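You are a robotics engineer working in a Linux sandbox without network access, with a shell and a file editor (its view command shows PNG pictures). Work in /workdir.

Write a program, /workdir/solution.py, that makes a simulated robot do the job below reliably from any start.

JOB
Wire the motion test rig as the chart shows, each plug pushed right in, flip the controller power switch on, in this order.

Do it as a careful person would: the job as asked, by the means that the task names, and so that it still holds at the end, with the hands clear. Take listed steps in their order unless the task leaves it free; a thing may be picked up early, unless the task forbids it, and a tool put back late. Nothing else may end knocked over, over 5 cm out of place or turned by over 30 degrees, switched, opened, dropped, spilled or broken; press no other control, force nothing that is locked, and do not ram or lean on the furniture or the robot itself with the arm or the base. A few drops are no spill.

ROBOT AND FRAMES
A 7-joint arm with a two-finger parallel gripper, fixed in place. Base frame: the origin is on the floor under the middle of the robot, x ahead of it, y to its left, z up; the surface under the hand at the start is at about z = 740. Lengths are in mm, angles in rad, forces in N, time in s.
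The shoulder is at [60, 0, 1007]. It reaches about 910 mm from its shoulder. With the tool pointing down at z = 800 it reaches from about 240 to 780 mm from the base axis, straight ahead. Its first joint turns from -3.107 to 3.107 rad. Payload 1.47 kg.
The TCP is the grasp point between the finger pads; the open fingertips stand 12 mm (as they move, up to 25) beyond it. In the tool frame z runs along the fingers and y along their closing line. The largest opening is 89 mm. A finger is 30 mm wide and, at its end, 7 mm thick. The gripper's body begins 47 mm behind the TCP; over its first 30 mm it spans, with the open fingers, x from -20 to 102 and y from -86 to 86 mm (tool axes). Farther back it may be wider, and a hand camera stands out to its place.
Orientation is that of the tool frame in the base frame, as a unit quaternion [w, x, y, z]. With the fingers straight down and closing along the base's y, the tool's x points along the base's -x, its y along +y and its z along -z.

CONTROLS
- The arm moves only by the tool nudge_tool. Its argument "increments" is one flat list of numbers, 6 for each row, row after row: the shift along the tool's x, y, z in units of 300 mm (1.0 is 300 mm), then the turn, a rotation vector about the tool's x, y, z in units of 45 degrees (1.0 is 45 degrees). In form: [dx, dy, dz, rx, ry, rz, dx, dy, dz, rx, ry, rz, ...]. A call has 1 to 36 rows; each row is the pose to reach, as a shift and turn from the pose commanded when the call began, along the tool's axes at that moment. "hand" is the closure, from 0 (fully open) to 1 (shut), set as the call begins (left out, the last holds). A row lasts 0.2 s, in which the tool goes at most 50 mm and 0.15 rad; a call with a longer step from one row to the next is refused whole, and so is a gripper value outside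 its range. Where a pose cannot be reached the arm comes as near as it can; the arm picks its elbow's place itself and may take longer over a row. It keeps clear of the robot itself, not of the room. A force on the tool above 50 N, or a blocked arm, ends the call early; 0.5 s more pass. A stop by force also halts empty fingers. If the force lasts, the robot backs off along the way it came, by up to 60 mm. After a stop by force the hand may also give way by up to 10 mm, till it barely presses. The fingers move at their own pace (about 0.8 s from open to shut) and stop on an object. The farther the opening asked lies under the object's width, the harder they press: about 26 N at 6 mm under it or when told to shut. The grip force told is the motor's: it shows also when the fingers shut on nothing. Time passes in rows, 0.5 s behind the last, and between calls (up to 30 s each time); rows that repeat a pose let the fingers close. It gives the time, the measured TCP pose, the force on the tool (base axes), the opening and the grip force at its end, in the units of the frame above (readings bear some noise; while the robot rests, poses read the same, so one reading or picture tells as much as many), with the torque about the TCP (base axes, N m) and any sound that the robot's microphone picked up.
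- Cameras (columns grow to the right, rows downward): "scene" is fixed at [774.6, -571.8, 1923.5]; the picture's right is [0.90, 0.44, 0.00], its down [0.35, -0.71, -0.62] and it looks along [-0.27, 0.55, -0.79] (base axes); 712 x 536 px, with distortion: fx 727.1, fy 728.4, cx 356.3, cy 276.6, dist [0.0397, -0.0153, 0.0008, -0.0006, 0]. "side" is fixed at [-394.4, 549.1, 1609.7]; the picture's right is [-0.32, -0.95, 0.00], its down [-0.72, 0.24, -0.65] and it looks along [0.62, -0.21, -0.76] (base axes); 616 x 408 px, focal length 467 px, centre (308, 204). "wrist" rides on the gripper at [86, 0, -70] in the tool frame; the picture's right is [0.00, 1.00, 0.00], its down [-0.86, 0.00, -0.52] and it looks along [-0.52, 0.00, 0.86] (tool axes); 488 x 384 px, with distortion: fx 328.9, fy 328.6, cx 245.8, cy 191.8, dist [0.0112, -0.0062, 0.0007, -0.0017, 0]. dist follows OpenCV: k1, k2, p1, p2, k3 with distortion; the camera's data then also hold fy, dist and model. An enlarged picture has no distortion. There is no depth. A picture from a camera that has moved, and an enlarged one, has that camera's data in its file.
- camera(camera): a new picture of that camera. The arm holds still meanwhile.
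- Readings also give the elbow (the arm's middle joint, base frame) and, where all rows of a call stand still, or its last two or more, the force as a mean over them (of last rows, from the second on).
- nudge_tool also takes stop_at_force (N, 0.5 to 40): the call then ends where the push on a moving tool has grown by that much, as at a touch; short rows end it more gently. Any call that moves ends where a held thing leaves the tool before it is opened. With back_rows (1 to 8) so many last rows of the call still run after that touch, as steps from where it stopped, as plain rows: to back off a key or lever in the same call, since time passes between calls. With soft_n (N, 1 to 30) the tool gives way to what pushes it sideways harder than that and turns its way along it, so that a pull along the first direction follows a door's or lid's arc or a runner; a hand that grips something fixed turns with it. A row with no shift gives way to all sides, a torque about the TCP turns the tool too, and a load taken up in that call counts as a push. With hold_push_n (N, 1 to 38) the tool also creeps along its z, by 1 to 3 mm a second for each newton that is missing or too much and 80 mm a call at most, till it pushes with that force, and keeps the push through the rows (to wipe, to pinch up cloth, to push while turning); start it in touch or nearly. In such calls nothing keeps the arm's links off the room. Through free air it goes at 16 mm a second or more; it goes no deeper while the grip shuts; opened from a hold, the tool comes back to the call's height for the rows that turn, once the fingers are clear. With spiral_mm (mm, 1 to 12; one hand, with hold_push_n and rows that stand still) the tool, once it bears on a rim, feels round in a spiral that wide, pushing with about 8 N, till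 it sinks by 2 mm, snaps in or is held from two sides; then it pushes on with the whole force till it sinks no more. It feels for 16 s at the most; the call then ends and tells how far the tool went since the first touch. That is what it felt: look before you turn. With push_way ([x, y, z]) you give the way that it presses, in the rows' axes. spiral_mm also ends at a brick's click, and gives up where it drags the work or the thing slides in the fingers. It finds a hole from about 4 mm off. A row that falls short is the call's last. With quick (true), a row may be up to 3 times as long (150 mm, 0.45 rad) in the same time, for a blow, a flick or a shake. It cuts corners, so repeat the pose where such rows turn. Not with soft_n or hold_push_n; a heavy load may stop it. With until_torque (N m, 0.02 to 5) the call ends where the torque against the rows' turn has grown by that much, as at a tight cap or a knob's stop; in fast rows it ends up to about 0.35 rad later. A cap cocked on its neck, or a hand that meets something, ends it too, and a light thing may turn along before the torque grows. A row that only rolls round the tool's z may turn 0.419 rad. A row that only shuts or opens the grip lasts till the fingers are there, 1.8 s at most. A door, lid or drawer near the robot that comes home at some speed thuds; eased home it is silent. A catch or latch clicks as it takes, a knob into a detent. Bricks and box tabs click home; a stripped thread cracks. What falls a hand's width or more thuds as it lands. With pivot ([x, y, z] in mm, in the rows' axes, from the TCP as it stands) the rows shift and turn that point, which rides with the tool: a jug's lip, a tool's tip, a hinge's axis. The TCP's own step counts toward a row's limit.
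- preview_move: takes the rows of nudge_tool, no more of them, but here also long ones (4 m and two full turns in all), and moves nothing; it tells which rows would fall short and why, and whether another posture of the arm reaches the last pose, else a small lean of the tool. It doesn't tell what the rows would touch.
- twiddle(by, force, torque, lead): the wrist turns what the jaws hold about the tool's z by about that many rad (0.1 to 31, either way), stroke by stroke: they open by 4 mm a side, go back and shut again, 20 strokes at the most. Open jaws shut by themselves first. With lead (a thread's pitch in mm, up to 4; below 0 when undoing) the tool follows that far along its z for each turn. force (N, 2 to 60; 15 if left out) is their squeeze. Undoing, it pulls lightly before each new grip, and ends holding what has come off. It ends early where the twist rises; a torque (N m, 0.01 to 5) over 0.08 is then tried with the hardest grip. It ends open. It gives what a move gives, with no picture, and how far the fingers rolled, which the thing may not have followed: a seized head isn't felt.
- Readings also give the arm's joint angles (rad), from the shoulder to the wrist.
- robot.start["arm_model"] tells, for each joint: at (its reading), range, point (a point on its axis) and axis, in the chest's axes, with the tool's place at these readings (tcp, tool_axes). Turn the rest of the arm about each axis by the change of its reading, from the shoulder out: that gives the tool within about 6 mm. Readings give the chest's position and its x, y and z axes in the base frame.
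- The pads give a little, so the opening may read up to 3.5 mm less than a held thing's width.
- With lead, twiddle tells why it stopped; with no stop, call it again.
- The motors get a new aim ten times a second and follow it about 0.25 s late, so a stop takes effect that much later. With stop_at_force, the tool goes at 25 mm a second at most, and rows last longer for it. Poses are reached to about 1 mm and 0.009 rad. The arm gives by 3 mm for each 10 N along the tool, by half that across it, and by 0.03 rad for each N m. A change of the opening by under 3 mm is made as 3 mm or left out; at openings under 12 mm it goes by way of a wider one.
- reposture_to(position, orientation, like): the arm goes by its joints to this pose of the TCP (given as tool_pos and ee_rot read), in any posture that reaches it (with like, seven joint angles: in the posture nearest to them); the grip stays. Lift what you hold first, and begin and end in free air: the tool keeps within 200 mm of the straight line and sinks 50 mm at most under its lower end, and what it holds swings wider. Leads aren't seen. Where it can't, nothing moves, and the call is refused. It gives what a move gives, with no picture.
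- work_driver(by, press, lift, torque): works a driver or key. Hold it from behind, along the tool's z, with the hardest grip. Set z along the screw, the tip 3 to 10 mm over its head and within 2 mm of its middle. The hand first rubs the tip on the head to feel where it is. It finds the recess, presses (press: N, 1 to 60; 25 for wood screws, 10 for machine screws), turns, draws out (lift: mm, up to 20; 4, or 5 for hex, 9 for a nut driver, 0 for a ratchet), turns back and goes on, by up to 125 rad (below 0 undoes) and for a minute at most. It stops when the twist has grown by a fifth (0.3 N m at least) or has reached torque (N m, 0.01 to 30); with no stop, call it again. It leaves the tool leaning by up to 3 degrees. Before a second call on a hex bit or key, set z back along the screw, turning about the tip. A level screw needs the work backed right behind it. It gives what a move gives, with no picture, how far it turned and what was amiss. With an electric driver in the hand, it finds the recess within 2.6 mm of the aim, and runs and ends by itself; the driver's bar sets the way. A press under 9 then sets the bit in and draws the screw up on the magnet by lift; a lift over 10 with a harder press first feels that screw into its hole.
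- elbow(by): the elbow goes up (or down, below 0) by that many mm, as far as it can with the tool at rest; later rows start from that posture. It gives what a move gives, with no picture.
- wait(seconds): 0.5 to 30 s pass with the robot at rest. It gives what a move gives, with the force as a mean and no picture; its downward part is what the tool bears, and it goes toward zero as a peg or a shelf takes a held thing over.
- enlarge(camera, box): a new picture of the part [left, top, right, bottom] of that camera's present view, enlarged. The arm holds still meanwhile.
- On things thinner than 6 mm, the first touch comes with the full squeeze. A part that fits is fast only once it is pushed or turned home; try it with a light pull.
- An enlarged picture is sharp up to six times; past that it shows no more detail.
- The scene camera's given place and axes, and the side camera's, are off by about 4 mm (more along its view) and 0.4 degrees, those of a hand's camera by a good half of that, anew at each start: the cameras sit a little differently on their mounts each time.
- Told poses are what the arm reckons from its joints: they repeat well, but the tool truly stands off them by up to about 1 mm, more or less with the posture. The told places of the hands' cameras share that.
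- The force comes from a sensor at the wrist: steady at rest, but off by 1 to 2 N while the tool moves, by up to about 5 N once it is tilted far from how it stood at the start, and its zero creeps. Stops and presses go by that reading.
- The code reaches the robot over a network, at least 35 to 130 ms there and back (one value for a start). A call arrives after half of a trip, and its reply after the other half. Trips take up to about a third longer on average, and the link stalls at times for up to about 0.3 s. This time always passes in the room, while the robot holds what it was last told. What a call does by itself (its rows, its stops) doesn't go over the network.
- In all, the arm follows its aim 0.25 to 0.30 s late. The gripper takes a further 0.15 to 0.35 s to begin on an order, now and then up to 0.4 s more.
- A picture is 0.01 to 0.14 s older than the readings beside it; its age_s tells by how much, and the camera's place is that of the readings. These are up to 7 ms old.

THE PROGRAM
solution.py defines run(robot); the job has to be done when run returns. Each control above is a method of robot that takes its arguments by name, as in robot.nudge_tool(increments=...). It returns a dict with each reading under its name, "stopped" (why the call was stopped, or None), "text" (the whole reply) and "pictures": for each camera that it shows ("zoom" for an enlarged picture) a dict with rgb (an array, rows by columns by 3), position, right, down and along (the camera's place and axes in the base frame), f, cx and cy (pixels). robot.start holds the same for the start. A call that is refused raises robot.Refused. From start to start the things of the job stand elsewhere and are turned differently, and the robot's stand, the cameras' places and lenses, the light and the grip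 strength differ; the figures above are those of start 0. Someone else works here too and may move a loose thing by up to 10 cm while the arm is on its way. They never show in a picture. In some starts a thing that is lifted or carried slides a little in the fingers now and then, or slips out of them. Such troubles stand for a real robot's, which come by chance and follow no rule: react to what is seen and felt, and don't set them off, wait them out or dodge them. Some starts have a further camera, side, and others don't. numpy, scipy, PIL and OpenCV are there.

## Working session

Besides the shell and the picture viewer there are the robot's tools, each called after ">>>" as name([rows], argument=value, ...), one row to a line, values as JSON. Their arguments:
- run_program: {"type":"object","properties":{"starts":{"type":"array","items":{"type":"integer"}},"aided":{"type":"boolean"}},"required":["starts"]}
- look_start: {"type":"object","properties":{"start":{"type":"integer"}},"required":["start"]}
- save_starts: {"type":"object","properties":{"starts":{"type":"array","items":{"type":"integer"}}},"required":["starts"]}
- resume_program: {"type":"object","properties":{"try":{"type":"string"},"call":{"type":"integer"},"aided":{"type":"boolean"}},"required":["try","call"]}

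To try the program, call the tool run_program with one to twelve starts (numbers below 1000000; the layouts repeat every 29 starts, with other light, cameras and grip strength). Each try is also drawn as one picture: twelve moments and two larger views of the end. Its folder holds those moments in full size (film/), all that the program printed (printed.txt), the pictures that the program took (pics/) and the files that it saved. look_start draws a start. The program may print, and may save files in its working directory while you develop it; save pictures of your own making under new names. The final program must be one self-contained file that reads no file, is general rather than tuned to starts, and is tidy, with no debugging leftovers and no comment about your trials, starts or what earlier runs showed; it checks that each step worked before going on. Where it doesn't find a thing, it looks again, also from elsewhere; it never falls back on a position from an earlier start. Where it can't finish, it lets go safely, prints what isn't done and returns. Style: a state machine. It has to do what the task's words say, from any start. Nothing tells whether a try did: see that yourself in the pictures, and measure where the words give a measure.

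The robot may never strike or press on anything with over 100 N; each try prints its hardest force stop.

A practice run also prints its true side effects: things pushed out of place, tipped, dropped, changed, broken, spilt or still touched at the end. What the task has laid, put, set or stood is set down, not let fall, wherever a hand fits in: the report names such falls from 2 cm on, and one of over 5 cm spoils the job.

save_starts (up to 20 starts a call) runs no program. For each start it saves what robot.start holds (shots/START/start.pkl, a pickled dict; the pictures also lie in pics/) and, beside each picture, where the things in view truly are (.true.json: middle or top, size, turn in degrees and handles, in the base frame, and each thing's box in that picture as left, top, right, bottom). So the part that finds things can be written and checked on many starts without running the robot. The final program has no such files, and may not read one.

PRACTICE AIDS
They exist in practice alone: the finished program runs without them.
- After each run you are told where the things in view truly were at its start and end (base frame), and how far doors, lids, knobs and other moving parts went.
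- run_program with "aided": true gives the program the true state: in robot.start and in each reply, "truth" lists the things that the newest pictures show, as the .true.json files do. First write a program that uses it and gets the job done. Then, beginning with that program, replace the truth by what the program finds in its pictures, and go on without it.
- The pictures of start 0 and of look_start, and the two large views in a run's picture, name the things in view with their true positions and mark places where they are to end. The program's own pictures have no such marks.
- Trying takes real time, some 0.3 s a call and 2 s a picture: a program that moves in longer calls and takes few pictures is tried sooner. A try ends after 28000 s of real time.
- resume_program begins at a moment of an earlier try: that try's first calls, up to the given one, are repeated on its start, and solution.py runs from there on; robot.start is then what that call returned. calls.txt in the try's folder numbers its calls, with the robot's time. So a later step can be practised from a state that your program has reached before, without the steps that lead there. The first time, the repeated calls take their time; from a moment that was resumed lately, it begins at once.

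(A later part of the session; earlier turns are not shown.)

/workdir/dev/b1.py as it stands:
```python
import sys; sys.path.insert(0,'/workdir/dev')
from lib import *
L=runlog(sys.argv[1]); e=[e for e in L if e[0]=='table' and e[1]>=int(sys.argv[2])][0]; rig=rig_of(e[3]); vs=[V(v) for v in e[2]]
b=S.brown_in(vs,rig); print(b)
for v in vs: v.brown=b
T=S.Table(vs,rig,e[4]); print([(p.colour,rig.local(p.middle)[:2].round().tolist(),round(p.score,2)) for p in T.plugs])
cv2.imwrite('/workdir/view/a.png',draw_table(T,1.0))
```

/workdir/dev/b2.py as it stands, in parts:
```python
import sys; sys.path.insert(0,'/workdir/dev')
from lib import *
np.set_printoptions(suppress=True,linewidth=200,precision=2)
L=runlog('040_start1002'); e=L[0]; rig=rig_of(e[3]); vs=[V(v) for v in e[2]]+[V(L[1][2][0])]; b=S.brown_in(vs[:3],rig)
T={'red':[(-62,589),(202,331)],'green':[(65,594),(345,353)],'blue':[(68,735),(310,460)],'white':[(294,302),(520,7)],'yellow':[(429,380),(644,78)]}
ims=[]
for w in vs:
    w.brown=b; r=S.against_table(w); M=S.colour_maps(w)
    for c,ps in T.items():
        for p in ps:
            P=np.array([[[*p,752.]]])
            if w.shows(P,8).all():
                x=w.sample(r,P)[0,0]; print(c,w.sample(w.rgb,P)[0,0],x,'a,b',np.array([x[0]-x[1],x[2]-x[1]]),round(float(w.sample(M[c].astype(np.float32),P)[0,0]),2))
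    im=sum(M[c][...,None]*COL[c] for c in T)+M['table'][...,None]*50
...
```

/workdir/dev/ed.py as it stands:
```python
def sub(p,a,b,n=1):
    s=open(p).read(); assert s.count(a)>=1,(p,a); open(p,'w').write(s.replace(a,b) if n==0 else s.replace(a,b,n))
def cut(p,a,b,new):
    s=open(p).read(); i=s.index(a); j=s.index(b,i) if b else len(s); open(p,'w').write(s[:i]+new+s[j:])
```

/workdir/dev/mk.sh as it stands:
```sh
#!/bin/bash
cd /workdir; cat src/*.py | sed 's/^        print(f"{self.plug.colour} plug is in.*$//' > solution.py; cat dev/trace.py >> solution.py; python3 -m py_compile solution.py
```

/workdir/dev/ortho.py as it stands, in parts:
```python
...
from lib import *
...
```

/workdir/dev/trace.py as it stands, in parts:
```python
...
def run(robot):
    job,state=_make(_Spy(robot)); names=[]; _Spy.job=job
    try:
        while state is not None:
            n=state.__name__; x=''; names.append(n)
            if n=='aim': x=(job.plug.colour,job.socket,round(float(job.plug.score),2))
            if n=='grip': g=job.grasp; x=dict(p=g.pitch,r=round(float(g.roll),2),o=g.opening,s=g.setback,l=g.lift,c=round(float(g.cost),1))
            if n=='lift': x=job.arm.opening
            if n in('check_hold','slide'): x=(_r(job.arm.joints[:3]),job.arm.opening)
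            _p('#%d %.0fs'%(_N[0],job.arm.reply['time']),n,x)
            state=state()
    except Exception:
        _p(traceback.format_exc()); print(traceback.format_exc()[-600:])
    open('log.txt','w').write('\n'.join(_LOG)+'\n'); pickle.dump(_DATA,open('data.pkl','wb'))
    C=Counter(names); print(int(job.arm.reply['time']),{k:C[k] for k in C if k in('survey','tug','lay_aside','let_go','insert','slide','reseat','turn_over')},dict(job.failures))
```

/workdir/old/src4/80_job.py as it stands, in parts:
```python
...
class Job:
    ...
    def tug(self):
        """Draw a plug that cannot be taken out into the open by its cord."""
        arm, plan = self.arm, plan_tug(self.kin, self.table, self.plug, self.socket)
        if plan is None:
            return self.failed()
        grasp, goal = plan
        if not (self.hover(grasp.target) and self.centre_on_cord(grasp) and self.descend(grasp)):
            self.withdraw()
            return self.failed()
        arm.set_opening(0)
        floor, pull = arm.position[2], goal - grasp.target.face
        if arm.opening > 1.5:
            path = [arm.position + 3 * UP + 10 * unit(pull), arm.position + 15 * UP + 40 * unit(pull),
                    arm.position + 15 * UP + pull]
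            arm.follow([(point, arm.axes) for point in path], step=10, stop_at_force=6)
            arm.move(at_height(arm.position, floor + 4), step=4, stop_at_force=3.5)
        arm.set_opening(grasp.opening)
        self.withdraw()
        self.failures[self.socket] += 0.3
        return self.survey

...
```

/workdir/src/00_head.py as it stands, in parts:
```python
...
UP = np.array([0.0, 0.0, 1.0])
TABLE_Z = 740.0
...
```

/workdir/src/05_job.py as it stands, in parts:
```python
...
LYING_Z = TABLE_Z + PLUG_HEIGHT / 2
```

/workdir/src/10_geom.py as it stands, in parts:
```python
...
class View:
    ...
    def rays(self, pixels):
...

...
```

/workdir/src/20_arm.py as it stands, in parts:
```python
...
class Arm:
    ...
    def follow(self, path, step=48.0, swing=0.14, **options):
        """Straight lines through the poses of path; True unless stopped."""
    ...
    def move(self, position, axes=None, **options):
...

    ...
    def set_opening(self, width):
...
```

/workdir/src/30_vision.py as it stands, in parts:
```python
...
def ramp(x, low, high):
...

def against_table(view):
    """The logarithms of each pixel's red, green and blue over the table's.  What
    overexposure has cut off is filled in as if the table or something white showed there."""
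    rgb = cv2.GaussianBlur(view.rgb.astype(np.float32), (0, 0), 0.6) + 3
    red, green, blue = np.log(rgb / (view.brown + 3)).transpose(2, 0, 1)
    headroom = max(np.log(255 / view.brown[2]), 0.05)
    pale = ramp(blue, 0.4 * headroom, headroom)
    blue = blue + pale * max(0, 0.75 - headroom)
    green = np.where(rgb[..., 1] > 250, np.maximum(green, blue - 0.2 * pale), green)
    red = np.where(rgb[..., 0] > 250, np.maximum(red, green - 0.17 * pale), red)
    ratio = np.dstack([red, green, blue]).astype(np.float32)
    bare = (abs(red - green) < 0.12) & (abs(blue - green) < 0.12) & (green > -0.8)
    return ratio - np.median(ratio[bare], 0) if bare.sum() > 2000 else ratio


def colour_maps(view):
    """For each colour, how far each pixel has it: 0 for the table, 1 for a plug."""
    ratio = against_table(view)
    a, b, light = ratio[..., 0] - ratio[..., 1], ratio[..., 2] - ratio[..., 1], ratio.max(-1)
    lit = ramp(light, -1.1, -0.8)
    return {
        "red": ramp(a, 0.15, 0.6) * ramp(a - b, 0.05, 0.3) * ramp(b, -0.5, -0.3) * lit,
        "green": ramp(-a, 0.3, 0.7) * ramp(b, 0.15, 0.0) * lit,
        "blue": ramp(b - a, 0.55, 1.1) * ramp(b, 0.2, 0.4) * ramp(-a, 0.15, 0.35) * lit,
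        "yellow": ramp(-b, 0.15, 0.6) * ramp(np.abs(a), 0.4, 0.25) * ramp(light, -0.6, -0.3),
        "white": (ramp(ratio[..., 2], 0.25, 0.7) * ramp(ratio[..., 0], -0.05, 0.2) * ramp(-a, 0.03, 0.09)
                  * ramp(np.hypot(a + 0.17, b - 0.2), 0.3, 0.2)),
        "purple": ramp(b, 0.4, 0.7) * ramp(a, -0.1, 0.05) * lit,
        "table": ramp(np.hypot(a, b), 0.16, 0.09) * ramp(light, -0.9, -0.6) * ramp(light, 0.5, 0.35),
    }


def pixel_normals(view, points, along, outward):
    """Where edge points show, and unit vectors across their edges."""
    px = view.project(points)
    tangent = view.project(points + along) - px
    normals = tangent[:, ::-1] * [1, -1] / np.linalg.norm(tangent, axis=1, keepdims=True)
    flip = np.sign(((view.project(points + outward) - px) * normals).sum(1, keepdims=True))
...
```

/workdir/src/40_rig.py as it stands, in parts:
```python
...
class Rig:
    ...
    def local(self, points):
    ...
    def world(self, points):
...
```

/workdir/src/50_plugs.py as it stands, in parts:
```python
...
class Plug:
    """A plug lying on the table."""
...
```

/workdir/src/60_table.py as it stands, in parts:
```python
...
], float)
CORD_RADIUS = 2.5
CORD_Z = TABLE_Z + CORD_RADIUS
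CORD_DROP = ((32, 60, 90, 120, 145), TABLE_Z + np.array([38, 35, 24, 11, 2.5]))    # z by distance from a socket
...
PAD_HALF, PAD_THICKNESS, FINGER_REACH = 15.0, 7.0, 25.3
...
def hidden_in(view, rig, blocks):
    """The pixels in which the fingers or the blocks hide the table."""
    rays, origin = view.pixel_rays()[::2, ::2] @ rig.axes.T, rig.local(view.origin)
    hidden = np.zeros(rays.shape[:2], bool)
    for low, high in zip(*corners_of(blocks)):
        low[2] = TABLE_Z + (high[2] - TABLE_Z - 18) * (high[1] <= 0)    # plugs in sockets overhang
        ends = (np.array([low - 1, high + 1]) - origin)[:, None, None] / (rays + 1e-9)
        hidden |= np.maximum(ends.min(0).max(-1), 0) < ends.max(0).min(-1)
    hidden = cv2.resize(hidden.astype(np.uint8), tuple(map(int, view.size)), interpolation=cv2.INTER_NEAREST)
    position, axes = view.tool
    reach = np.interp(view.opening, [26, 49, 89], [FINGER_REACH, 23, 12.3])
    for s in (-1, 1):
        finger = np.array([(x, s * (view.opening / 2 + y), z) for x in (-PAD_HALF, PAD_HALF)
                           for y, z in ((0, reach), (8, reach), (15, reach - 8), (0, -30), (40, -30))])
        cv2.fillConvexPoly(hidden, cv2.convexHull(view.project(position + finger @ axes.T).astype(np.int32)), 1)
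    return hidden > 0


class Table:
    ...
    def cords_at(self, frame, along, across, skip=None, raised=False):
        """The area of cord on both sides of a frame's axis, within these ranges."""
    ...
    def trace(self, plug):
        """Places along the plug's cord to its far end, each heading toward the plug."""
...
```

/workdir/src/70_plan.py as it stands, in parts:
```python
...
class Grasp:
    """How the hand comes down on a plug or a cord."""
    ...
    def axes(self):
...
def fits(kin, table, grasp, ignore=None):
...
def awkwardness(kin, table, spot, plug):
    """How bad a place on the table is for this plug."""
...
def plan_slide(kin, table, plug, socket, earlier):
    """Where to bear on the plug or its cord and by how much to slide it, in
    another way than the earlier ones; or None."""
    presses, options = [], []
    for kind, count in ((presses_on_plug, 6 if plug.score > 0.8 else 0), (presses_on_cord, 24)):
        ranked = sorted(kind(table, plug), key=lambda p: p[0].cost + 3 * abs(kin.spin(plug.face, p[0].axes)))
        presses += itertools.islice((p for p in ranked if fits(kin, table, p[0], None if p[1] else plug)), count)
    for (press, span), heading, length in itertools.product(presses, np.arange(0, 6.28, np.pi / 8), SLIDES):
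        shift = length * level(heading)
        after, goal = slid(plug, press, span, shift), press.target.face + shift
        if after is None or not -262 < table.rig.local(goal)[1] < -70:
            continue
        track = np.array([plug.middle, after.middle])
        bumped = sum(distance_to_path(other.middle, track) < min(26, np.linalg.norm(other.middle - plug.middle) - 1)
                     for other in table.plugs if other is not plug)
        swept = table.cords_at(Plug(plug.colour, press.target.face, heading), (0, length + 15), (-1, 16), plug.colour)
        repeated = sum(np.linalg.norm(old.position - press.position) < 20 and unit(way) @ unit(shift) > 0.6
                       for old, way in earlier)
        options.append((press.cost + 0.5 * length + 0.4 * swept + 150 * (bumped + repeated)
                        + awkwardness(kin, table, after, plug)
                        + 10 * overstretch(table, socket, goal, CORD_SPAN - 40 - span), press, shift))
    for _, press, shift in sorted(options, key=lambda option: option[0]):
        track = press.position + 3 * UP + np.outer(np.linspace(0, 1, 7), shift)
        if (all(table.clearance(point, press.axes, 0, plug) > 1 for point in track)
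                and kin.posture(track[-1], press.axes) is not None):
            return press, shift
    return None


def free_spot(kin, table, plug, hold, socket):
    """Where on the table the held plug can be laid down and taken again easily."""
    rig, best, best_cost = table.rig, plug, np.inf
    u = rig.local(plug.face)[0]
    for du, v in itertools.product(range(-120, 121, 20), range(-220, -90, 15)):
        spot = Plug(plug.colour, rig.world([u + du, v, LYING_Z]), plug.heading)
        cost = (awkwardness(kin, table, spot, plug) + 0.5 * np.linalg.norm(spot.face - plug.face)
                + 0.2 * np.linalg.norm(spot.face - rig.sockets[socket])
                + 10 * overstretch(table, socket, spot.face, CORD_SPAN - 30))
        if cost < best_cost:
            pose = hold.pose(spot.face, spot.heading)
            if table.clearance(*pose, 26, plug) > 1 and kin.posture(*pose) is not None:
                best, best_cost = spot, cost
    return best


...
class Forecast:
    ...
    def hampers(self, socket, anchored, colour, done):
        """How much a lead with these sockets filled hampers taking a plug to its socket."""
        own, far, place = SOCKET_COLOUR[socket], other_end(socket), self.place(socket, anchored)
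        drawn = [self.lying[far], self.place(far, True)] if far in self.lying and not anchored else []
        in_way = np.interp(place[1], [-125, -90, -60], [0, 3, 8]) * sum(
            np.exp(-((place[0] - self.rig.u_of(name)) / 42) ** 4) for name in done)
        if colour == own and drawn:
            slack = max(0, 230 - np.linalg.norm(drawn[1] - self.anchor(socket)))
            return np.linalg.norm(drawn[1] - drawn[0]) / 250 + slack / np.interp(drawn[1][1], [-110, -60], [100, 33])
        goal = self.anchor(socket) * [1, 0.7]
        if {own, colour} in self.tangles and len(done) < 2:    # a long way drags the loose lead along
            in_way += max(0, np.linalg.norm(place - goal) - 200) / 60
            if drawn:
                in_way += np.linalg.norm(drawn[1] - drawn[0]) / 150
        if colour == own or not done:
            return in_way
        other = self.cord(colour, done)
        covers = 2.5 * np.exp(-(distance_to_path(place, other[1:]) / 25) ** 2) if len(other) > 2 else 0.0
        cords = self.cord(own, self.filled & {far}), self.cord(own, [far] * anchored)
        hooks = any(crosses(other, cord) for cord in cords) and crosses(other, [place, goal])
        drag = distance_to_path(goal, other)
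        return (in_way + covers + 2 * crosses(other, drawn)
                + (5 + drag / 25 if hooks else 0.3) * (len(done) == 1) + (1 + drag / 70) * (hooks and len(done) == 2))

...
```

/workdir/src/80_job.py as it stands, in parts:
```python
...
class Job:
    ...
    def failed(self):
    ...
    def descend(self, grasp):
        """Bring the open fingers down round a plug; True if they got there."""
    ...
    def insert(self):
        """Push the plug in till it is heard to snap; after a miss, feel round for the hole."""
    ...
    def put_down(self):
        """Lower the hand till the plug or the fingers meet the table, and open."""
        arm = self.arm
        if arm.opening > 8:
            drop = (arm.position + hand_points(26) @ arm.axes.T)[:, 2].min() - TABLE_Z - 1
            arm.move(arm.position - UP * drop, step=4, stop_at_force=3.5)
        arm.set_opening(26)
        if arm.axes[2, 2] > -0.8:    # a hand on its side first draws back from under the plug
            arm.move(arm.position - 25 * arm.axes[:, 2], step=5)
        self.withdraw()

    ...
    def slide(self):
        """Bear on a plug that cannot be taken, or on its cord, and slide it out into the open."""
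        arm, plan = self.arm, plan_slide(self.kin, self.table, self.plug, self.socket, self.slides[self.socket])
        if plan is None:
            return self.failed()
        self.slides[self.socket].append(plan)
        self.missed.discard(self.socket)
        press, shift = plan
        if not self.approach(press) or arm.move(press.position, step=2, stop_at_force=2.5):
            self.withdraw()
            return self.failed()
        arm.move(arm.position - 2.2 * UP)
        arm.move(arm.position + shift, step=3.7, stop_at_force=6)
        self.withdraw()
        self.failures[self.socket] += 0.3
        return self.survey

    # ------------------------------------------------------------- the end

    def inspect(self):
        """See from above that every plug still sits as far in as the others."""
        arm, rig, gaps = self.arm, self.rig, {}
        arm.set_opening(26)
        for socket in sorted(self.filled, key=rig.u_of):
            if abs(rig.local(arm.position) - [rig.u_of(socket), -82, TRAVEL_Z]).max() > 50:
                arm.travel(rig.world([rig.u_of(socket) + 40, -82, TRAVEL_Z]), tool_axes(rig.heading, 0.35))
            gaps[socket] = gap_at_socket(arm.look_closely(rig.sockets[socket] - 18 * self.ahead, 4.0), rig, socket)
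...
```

View /workdir/view/a.png

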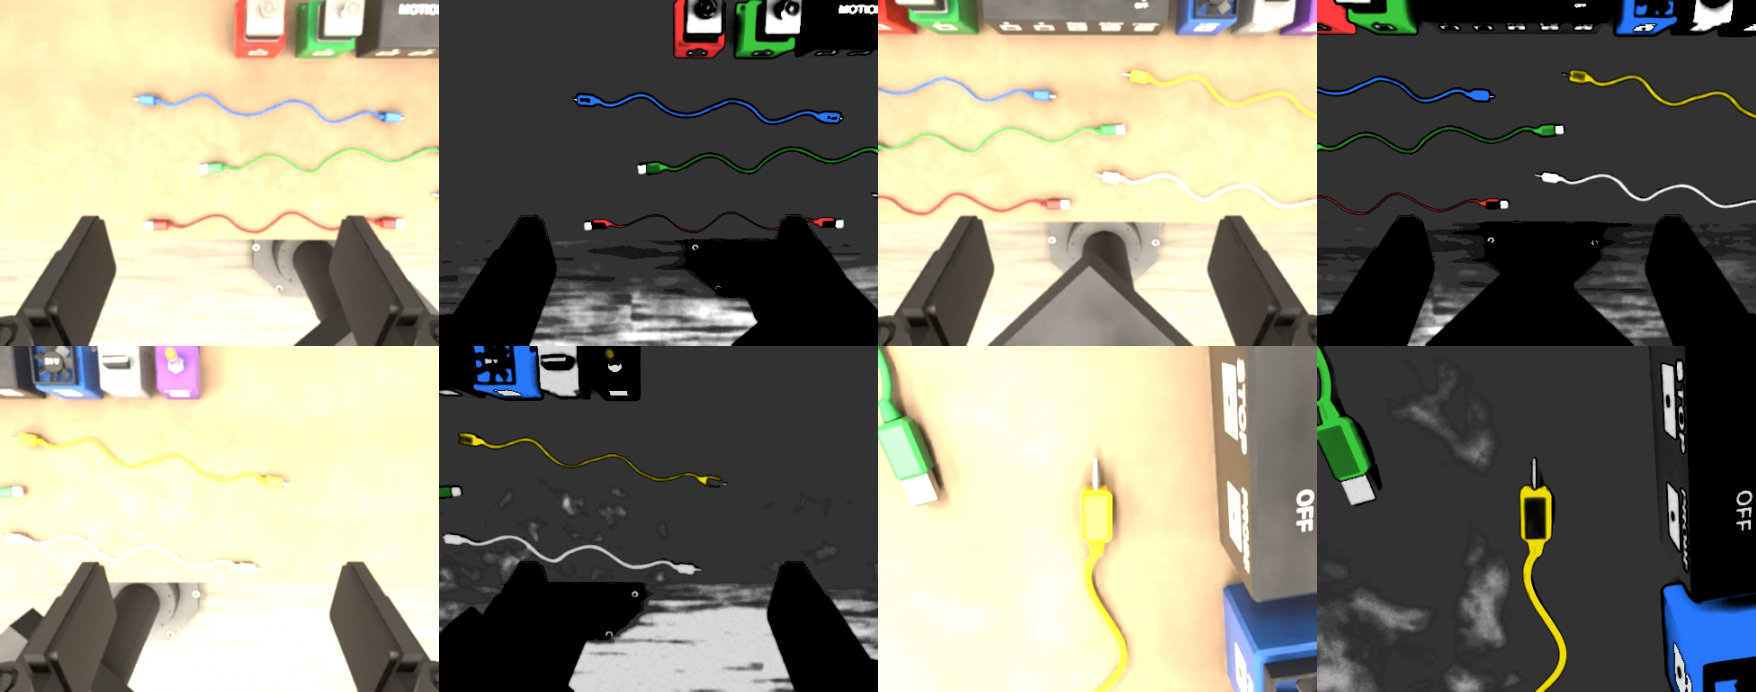

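```bash
cd /workdir; python3 - <<'P'
import sys; sys.path.insert(0,'dev')
from ed import *
cut('src/30_vision.py','def against_table','    ratio = np.dstack','''def against_table(view):
    """The logarithms of each pixel's red, green and blue over the table's.  What
    overexposure has cut off is filled in as if the table, white or red showed there."""
    rgb = cv2.GaussianBlur(view.rgb.astype(np.float32), (0, 0), 0.6) + 3
    red, green, blue = np.log(rgb / (view.brown + 3)).transpose(2, 0, 1)
    headroom, cut = max(np.log(255 / view.brown[2]), 0.05), rgb > 250
    pale = ramp(blue, 0.4 * headroom, headroom)
    blue = blue + pale * max(0, 0.75 - headroom)
    green = np.where(cut[..., 0] & cut[..., 1], np.maximum(green, blue - 0.2 * pale), green)
    pink = ramp(blue - green, 0.04, 0.16) * (green < 0)
    red = np.where(cut[..., 0], np.maximum(red, green - 0.17 * pale + 0.6 * pink), red)
''')
sub('src/30_vision.py','''    lit = ramp(light, -1.1, -0.8)
    return {''','''    lit = ramp(light, -1.1, -0.8)
    maps = {''')
sub('src/30_vision.py','''ramp(light, 0.5, 0.35),
    }
''','''ramp(light, 0.5, 0.35),
    }
    if view.brown[0] > 220:    # the plugs' tops are washed out, but not their rims
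        size = int(6 * view.focal[0] / (view.origin[2] - TABLE_Z)) * 2 + 1
        for colour in ("red", "green", "blue", "yellow"):
            maps[colour] = cv2.morphologyEx(np.minimum(1.4 * maps[colour], 1), cv2.MORPH_CLOSE,
                                            cv2.getStructuringElement(cv2.MORPH_ELLIPSE, (size, size)))
    return maps
''')
P
python3 dev/b1.py 040_start1002 0; python3 dev/b2.py >/dev/null
```

```text
[315.78947368 252.63157895 192.        ]
[('red', [489.0, -253.0], np.float32(1.13)), ('red', [122.0, -249.0], np.float32(1.1)), ('green', [39.0, -133.0], np.float32(1.13)), ('green', [398.0, -160.0], np.float32(0.83)), ('blue', [136.0, -83.0], np.float32(1.34)), ('blue', [500.0, -59.0], np.float32(1.32)), ('white', [33.0, -206.0], np.float32(1.19)), ('yellow', [-8.0, -56.0], np.float32(1.2))]
```

View /workdir/view/a.png

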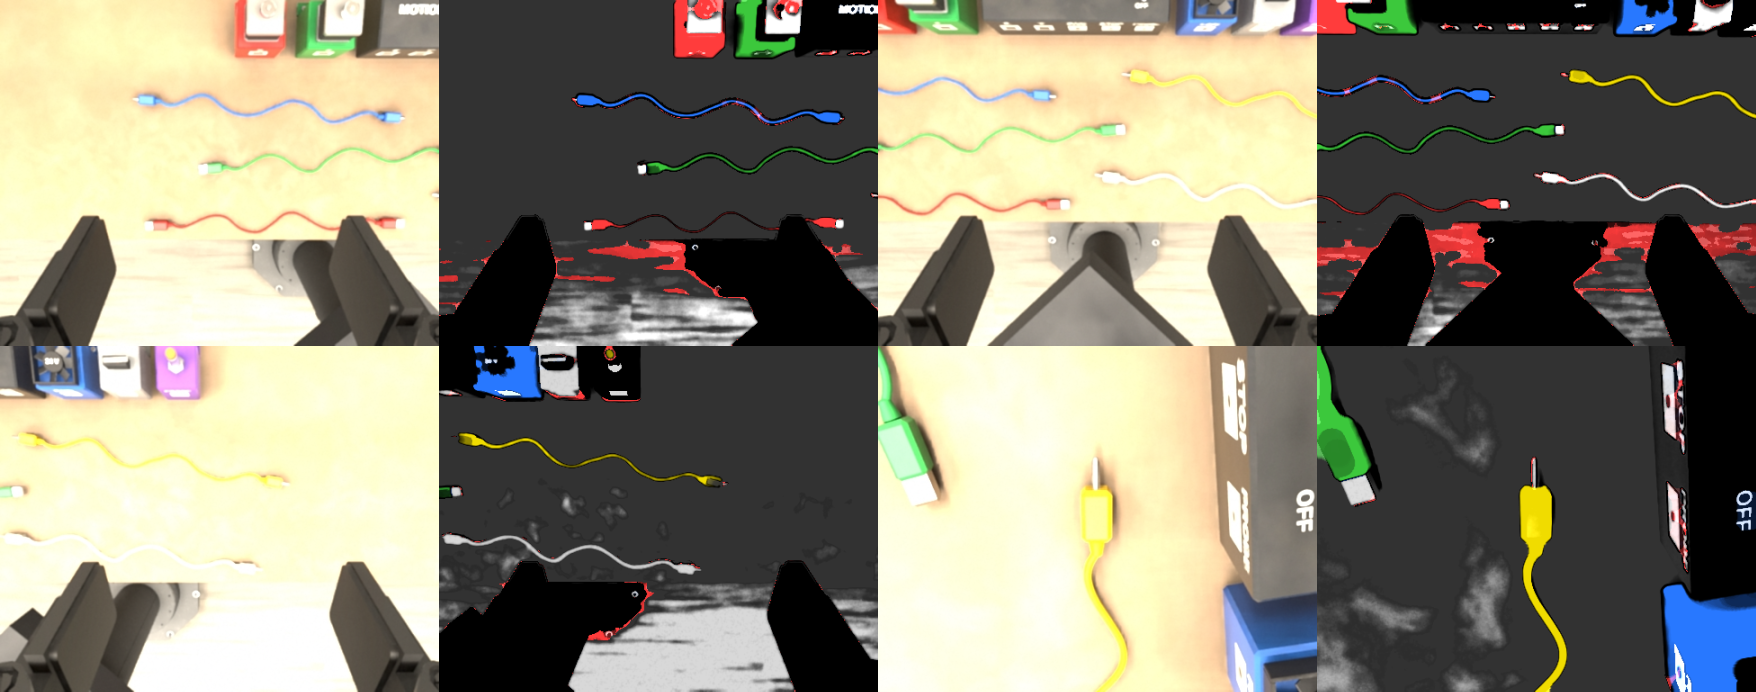

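```bash
cd /workdir; python3 - <<'P'
import sys; sys.path.insert(0,'dev')
from ed import *
sub('src/60_table.py','CORD_RADIUS = 2.5\n','EDGE_V = -280.0    # the table\'s front edge\nCORD_RADIUS = 2.5\n')
sub('src/60_table.py','''    """The pixels in which the fingers or the blocks hide the table."""''','''    """The pixels in which the fingers, the blocks or the floor show instead of the table."""''')
sub('src/60_table.py','''    hidden = np.zeros(rays.shape[:2], bool)
''','''    hidden = origin[1] + rays[..., 1] * (TABLE_Z - origin[2]) / np.minimum(rays[..., 2], -1e-3) < EDGE_V - 12
''')
sub('src/70_plan.py','not -262 < table.rig.local(goal)[1] < -70','not EDGE_V + 18 < table.rig.local(goal)[1] < -70')
sub('src/70_plan.py','def free_spot(','''def plan_haul(kin, table, plug):
    """For a plug that hangs over the table's edge: where to pinch its cord, and
    where to lay that place down again, along the rig; or None."""
    rig = table.rig

    def pinch_at(point, heading):
        return Grasp(Plug(plug.colour, point, heading), 0.0, 0.0, 22, -PAD_HALF, 0.8)

    def crowding(rest):
        spot = Plug(plug.colour, rest.target.face - 120 * rest.axes[:, 0], rest.target.heading + np.pi)
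        return awkwardness(kin, table, spot, plug)

    for place in table.trace(plug)[:20]:
        pinch, (u, v, _) = pinch_at(place.face, place.heading + np.pi), rig.local(place.face)
        if (place.score and v > EDGE_V + 15 and fits(kin, table, pinch)
                and table.cords_at(place, (-18, 18), (-1, 20), plug.colour) <= 8):
            rests = [pinch_at(rig.world([u + 40 * side, depth, LYING_Z]), rig.heading + side * np.pi / 2)
                     for side in (-1, 1) for depth in (-200, -170)]
            return pinch, min(rests, key=crowding)
    return None


def free_spot(''')
sub('src/70_plan.py','''            return np.linalg.norm(drawn[1] - drawn[0]) / 250 + slack / np.interp(drawn[1][1], [-110, -60], [100, 33])
''','''            risk = np.interp(drawn[1][1], [-240, -190, -110, -60], [3, 1, 1, 3])    # of the edge and of the rig
            return np.linalg.norm(drawn[1] - drawn[0]) / 250 + risk * slack / 100
''')
sub('src/80_job.py','''        arm, plan = self.arm, plan_slide(self.kin, self.table, self.plug, self.socket, self.slides[self.socket])
''','''        if self.rig.local(self.plug.middle)[1] < EDGE_V:
            return self.haul
        arm, plan = self.arm, plan_slide(self.kin, self.table, self.plug, self.socket, self.slides[self.socket])
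''')
sub('src/80_job.py','arm.move(arm.position + shift, step=3.7, stop_at_force=6)','arm.move(arm.position + shift, step=3.7, stop_at_force=11)')
sub('src/80_job.py','        if arm.opening > 8:\n            drop','        if arm.opening > 1.5:\n            drop')
sub('src/80_job.py','''    # ------------------------------------------------------------- the end
''','''    def haul(self):
        """Pinch the cord of a plug that hangs over the table's edge, and lift the plug back."""
        arm, plan = self.arm, plan_haul(self.kin, self.table, self.plug)
        if plan is not None and self.descend(plan[0]):
            arm.set_opening(0)
            rest, top = plan[1], arm.position + 90 * self.ahead + 150 * UP
            if arm.opening > 1.5:
                arm.follow([(arm.position + 30 * UP, arm.axes), (top, arm.axes), (top, rest.axes),
                            (rest.position + 15 * UP, rest.axes)], step=10, swing=0.1, stop_at_force=7)
        self.put_down()
        return self.failed()

    # ------------------------------------------------------------- the end
''')
sub('dev/trace.py',"'reseat','turn_over')","'reseat','turn_over','haul')")
sub('dev/sum.sh',"'reseat','turn_over')","'reseat','turn_over','haul')")
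P
python3 dev/b1.py 040_start1002 0; python3 dev/res.py 036_start149 392; grep -n "" runs/036_start149/calls.txt | sed -n 390,395p | cut -c1-150
```

```text
[315.78947368 252.63157895 192.        ]
[('red', [489.0, -253.0], np.float32(1.13)), ('red', [122.0, -249.0], np.float32(1.1)), ('green', [39.0, -133.0], np.float32(1.13)), ('green', [398.0, -160.0], np.float32(0.83)), ('blue', [136.0, -83.0], np.float32(1.34)), ('blue', [500.0, -59.0], np.float32(1.32)), ('white', [33.0, -206.0], np.float32(1.19)), ('white', [-330.0, -254.0], np.float32(0.93)), ('yellow', [-8.0, -56.0], np.float32(1.2))]
mount [ 1.4702e+00 -1.9739e+00  3.6970e-01  4.9000e-03 -1.1000e-03 -6.0000e-04] filled ['end stop', 'controller PROBE', 'controller STOP', 'bed probe', 'controller Y', 'Y motor', 'controller X', 'X motor', 'controller FAN']
390:390 735.8 s elbow
391:391 736.6 s nudge_tool
392:392 736.7 s camera
393:393 743.0 s nudge_tool
394:394 744.1 s elbow
395:395 744.2 s camera
```

>>> resume_program(try="036_start149", call=392)

```text
start 149: the program ran to its end; ended at 898 s after 83 calls; force stops 0; side effects: none; picture: runs/046_start149/film.png
truly, at the start (base frame, mm): red lead middle [36.0, 542.0, 746.0]; red plug middle [-101.0, 667.0, 747.0], turned 51.0 degrees; red plug middle [186.0, 434.0, 747.0], turned -129.0 degrees; green lead middle [106.0, 491.0, 747.0]; green plug middle [-52.0, 587.0, 747.0], turned 59.0 degrees; green plug middle [266.0, 397.0, 747.0], turned -121.0 degrees; blue lead middle [118.0, 408.0, 743.0]; blue plug middle [7.0, 555.0, 747.0], turned 37.0 degrees; blue plug middle [228.0, 262.0, 747.0], turned -143.0 degrees; white lead middle [530.0, 142.0, 744.0]; white plug middle [370.0, 233.0, 747.0], turned 68.0 degrees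; white plug middle [672.0, 23.0, 747.0], turned -136.0 degrees; yellow lead middle [451.0, 260.0, 743.0]; yellow plug middle [352.0, 415.0, 747.0], turned 36.0 degrees; yellow plug middle [551.0, 104.0, 747.0], turned -141.0 degrees; controller power switch middle [448.0, 405.0, 818.0], turned to -0.0 degrees (shut 0.0, open 50.0)
truly, at the end (base frame, mm): red lead middle [164.0, 522.0, 757.0]; red plug middle [181.0, 623.0, 778.0], turned -45.0 degrees; red plug middle [305.0, 500.0, 778.0], turned -44.0 degrees; green lead middle [255.0, 466.0, 767.0]; green plug middle [244.0, 560.0, 778.0], turned -43.0 degrees; green plug middle [336.0, 469.0, 778.0], turned -45.0 degrees; blue lead middle [420.0, 328.0, 767.0]; blue plug middle [366.0, 436.0, 778.0], turned -44.0 degrees; blue plug middle [484.0, 318.0, 778.0], turned -110.0 degrees; white lead middle [408.0, 274.0, 760.0]; white plug middle [398.0, 407.0, 778.0], turned -45.0 degrees; white plug middle [539.0, 266.0, 778.0], turned -45.0 degrees; yellow lead middle [453.0, 238.0, 758.0]; yellow plug middle [429.0, 376.0, 778.0], turned -45.0 degrees; yellow plug middle [588.0, 217.0, 778.0], turned -45.0 degrees; controller power switch middle [456.0, 414.0, 818.0], turned to 50.0 degrees (shut 0.0, open 50.0)
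truly, parts that move: controller power switch turns from 0 (shut) to 50 (open) degrees: -0 at the start, -0 to 50 on the way, 50 at the end
the controller is switched on
898 {'survey': 3, 'slide': 1, 'haul': 1, 'insert': 1} {'fan': 1}
```

```bash
cd /workdir; cut -c1-170 runs/046_start149/log.txt | head -50; U=420,-330 python3 dev/ortho.py 2 1.0 046_start149:$(grep "table #" runs/046_start149/log.txt | awk '{print $2}' | tr -d '#' | sed -n '1p;3p' | paste -sd,)
```

```text
#393 738s survey 
     table #403 
#403 747s choose 
#403 747s aim ('blue', 'fan', 0.0)
     table #406 
#406 755s slide ([0.6, -0.7, 0.2], 88.9)
#406 755s haul 
#419 801s survey 
     table #428 b(42,-261,116|1.28)
#428 813s choose 
#428 813s aim ('blue', 'fan', 1.28)
     table #430 b(44,-259,116|1.35)
#430 818s grip {'p': 0.12, 'r': -0.0, 'o': 26, 's': 5, 'l': np.float64(1.8), 'c': 0.2}
#436 830s lift 14.0
#437 832s carry 
#439 843s check_hold ([1.0, 0.2, -0.4], 14.4)
     held #440 [20.0, -0.0, 24.4] d [-1.3, 0.6, -0.4] roll -0.02 pitch 0.12 d -0.004 q 0.76 w 14.4
#440 843s insert 
     #442 STOP stopped in row 5: the force on the tool changed by as much as was aske  F [0.4, -0.9, 0.1] z 799.9 w 14.0
     #443   heard: snap F [-25.1, -24.4, 5.2] z 799.5 w 14.0
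     push 38 soft from 13.3 True face-socket [-1.1, 0.1, -1.9] F [0.5, -35.0, 5.2] w 14.0 tilt [0.093, 0.013, -0.001]
     push 2 soft from -0.1 False face-socket [-0.9, 0.1, -1.5] F [0.2, -2.9, -6.7] w 14.0 tilt [0.055, 0.01, 0.002]
#444 854s release 
#447 861s survey 
#447 861s inspect 
     gap #450 bed probe 4.5
     gap #451 end stop 4.5
     gap #453 fan 2.5
     gap #454 controller PROBE 3.75
     gap #456 controller STOP 4.0
     gap #457 controller FAN 4.0
     gap #458 controller Y 4.0
     gap #460 controller X 4.0
     gap #461 Y motor 3.75
     gap #463 X motor 4.0
#463 873s flip_switch 
     #469   heard: click F [-3.0, -2.2, 2.5] z 841.4 w 44.6
     #471 STOP stopped in row 12: the force on the tool changed by as much as was ask  F [-1.0, -1.1, 0.6] z 841.5 w 44.3
#474 895s finish 
```

View /workdir/view/a.png

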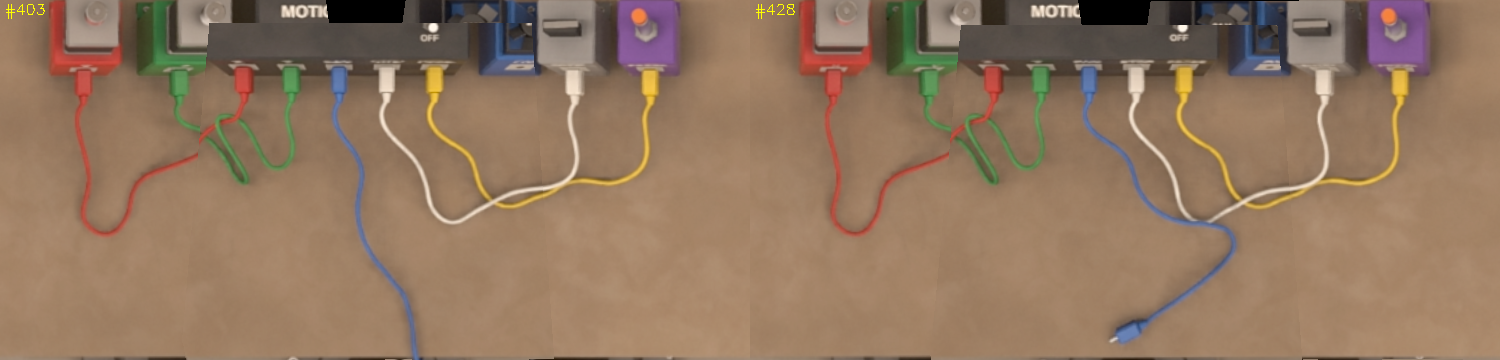

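```bash
cd /workdir; sed -i 's/rig.heading + side \* np.pi \/ 2)$/rig.heading + 1.9 * side)/' src/70_plan.py; grep -n "1.9 \* side" src/70_plan.py; dev/sum.sh 036_start158 036_start164 036_start143
```

```text
186:            rests = [pinch_at(rig.world([u + 40 * side, depth, LYING_Z]), rig.heading + 1.9 * side)
== 036_start158
#23 bed probe w14.1 6.3ok | PROBE g(o24,l6,c1.5) w14.1 11.0ok | end stop w14.1 9.0ok | STOP g(o21,s11,c0.9) w14.1 9.3ok | fan g(o24,l6,c1.5) w14.1 8.5ok | FAN g(o24,l6,c1.5) w14.8 #199:let_go
#211 FAN g(o24,l6,c1.5) w14.1 #222:let_go
#235 Y w14.1 #246:turn_over
#264 Y motor w14.8 12.3ok | X motor w14.8 12.5ok | FAN w14.1 10.7ok | Y w14.1 #373:turn_over
#391 X g(o24,l6,c1.5) w15.2 11.1ok | Y(0.0) #426:slide ([64,-17],cord,[106,-58],by,[50,-120])
#444 Y #455:slide ([110,-145],plug,[110,-145],by,[30,-0])
#475 Y w15.2 7.3ok | 958s inspect 1.0 1.0 0.75 1.5 1.25 1.0 1.25 1.25 1.25 1.25
#512 970s flip_switch
#522 992s finish
== 036_start164
#23 bed probe w13.9 11.4ok | PROBE w13.9 11.6ok | fan w13.9 8.6ok | FAN g(o24,l6,c1.5) w13.9 8.2ok | X motor w14.8 12.7ok | X w15.1 7.3ok | Y motor g(p0.12,r-0.1,l1.7,c0.6) w15.6 13.1F[-0.1,3.8] #236:lay_aside
#252 Y w15.1 14.0ok | end stop w13.9 q0.6 13.6ok | STOP w13.9 9.5ok | Y motor w15.1 dp0.113 12.0ok | 709s inspect 2.5 2.5 2.25 2.25 1.75 1.75 2.0 2.25 1.0 2.0
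#391 726s flip_switch
#403 750s finish
== 036_start143
#24 Y w14.7 12.2ok | Y motor w14.7 11.9ok | STOP w14.1 6.6ok | end stop w14.1 11.6ok | bed probe w14.1 9.4ok | X motor w14.7 short 8.6ok | X w14.7 11.6ok | FAN w14.1 11.6ok | fan w14.1 9.4ok | PROBE(0.0) #311:slide ([34,-67],cord,[-83,-155],by,[-120,50])
#333 PROBE g(p0.12,o21,s-7,c3.3) w14.1 #344:lay_aside
#361 PROBE(0.9) g(o21,s-7,l6,c4.3) DF #372:slide ([-76,-112],plug,[-76,-112],by,[28,11])
#391 PROBE(0.93) g(o21,s-7,c3.1) w14.1 #400:lay_aside
#419 PROBE g(o24,l6,c1.5) w14.4 dp-0.153 8.2ok | 835s inspect 1.5 1.25 2.0 2.0 2.0 1.5 2.0 2.0 2.25 1.5
#459 848s flip_switch
#469 870s finish
```

```bash
cd /workdir; sed -n '/^#187\|^#18[0-9] .*aim/,/^#235/p' runs/036_start158/log.txt | cut -c1-210 | head -40; U=520,-330 python3 dev/ortho.py 2 1.0 036_start158:$(grep "table #" runs/036_start158/log.txt | awk '{print $2}' | tr -d '#' | awk '$1>180 && $1<240' | paste -sd,)
```

```text
#185 345s aim ('blue', 'controller FAN', 1.2)
     table #188 b(221,-91,73|1.23) g(129,-48,-58|1.33)
#188 350s grip {'p': 0.0, 'r': -0.0, 'o': 24, 's': 5, 'l': np.float64(6.0), 'c': 1.5}
#197 369s lift 14.8
#198 371s carry 
     #199 STOP stopped in row 3: the force on the tool changed by as much as was aske  F [-0.7, -0.1, 0.5] z 813.1 w 14.4
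#199 373s let_go 
     #200 STOP stopped in row 12: the force on the tool changed by as much as was ask  F [-0.2, -0.4, 0.9] z 770.9 w 14.1
#203 384s survey 
     table #211 b(221,-89,76|1.26) g(117,-71,-67|1.32) g(473,-129,98|1.21) r(499,-237,92|1.28) r(139,-221,-87|1.22)
#211 395s choose 
#211 395s aim ('blue', 'controller FAN', 1.26)
     table #213 b(220,-88,77|1.27)
#213 400s grip {'p': 0.0, 'r': -0.0, 'o': 24, 's': 5, 'l': np.float64(6.0), 'c': 1.5}
#219 412s lift 14.1
#220 414s carry 
     #222 STOP stopped in row 7: the held thing left the tool; the commanded pose is   F [-0.1, 0.3, 0.4] z 815.5 w 14.1
#222 418s let_go 
     #223 STOP stopped in row 13: the force on the tool changed by as much as was ask  F [-0.3, -0.2, 1.0] z 771.4 w 14.1
#226 429s survey 
     table #235 b(162,-88,44|1.15) g(59,-103,-89|1.27) g(419,-126,98|1.17) r(499,-237,92|1.28) r(138,-222,-87|1.23)
#235 441s choose 
```

View /workdir/view/a.png

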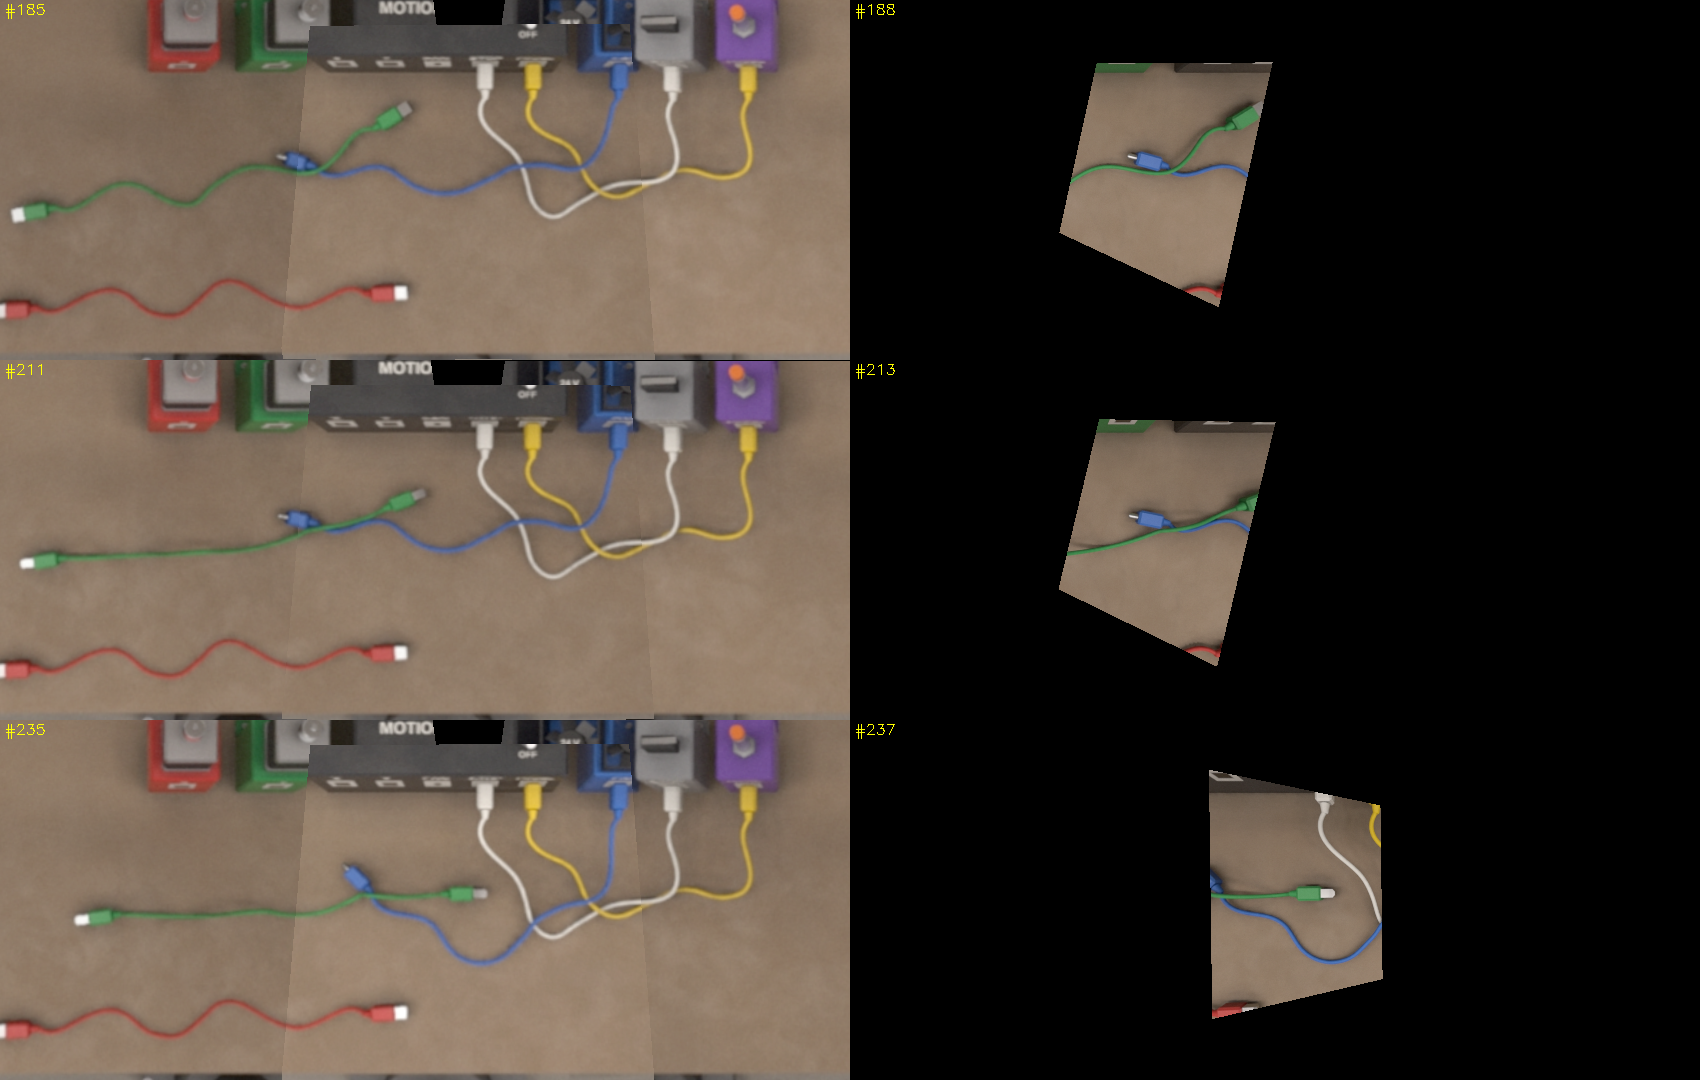

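```bash
cd /workdir; rm -rf old/src10; cp -r src old/src10; dev/mk.sh
```

```text
(no output)
```

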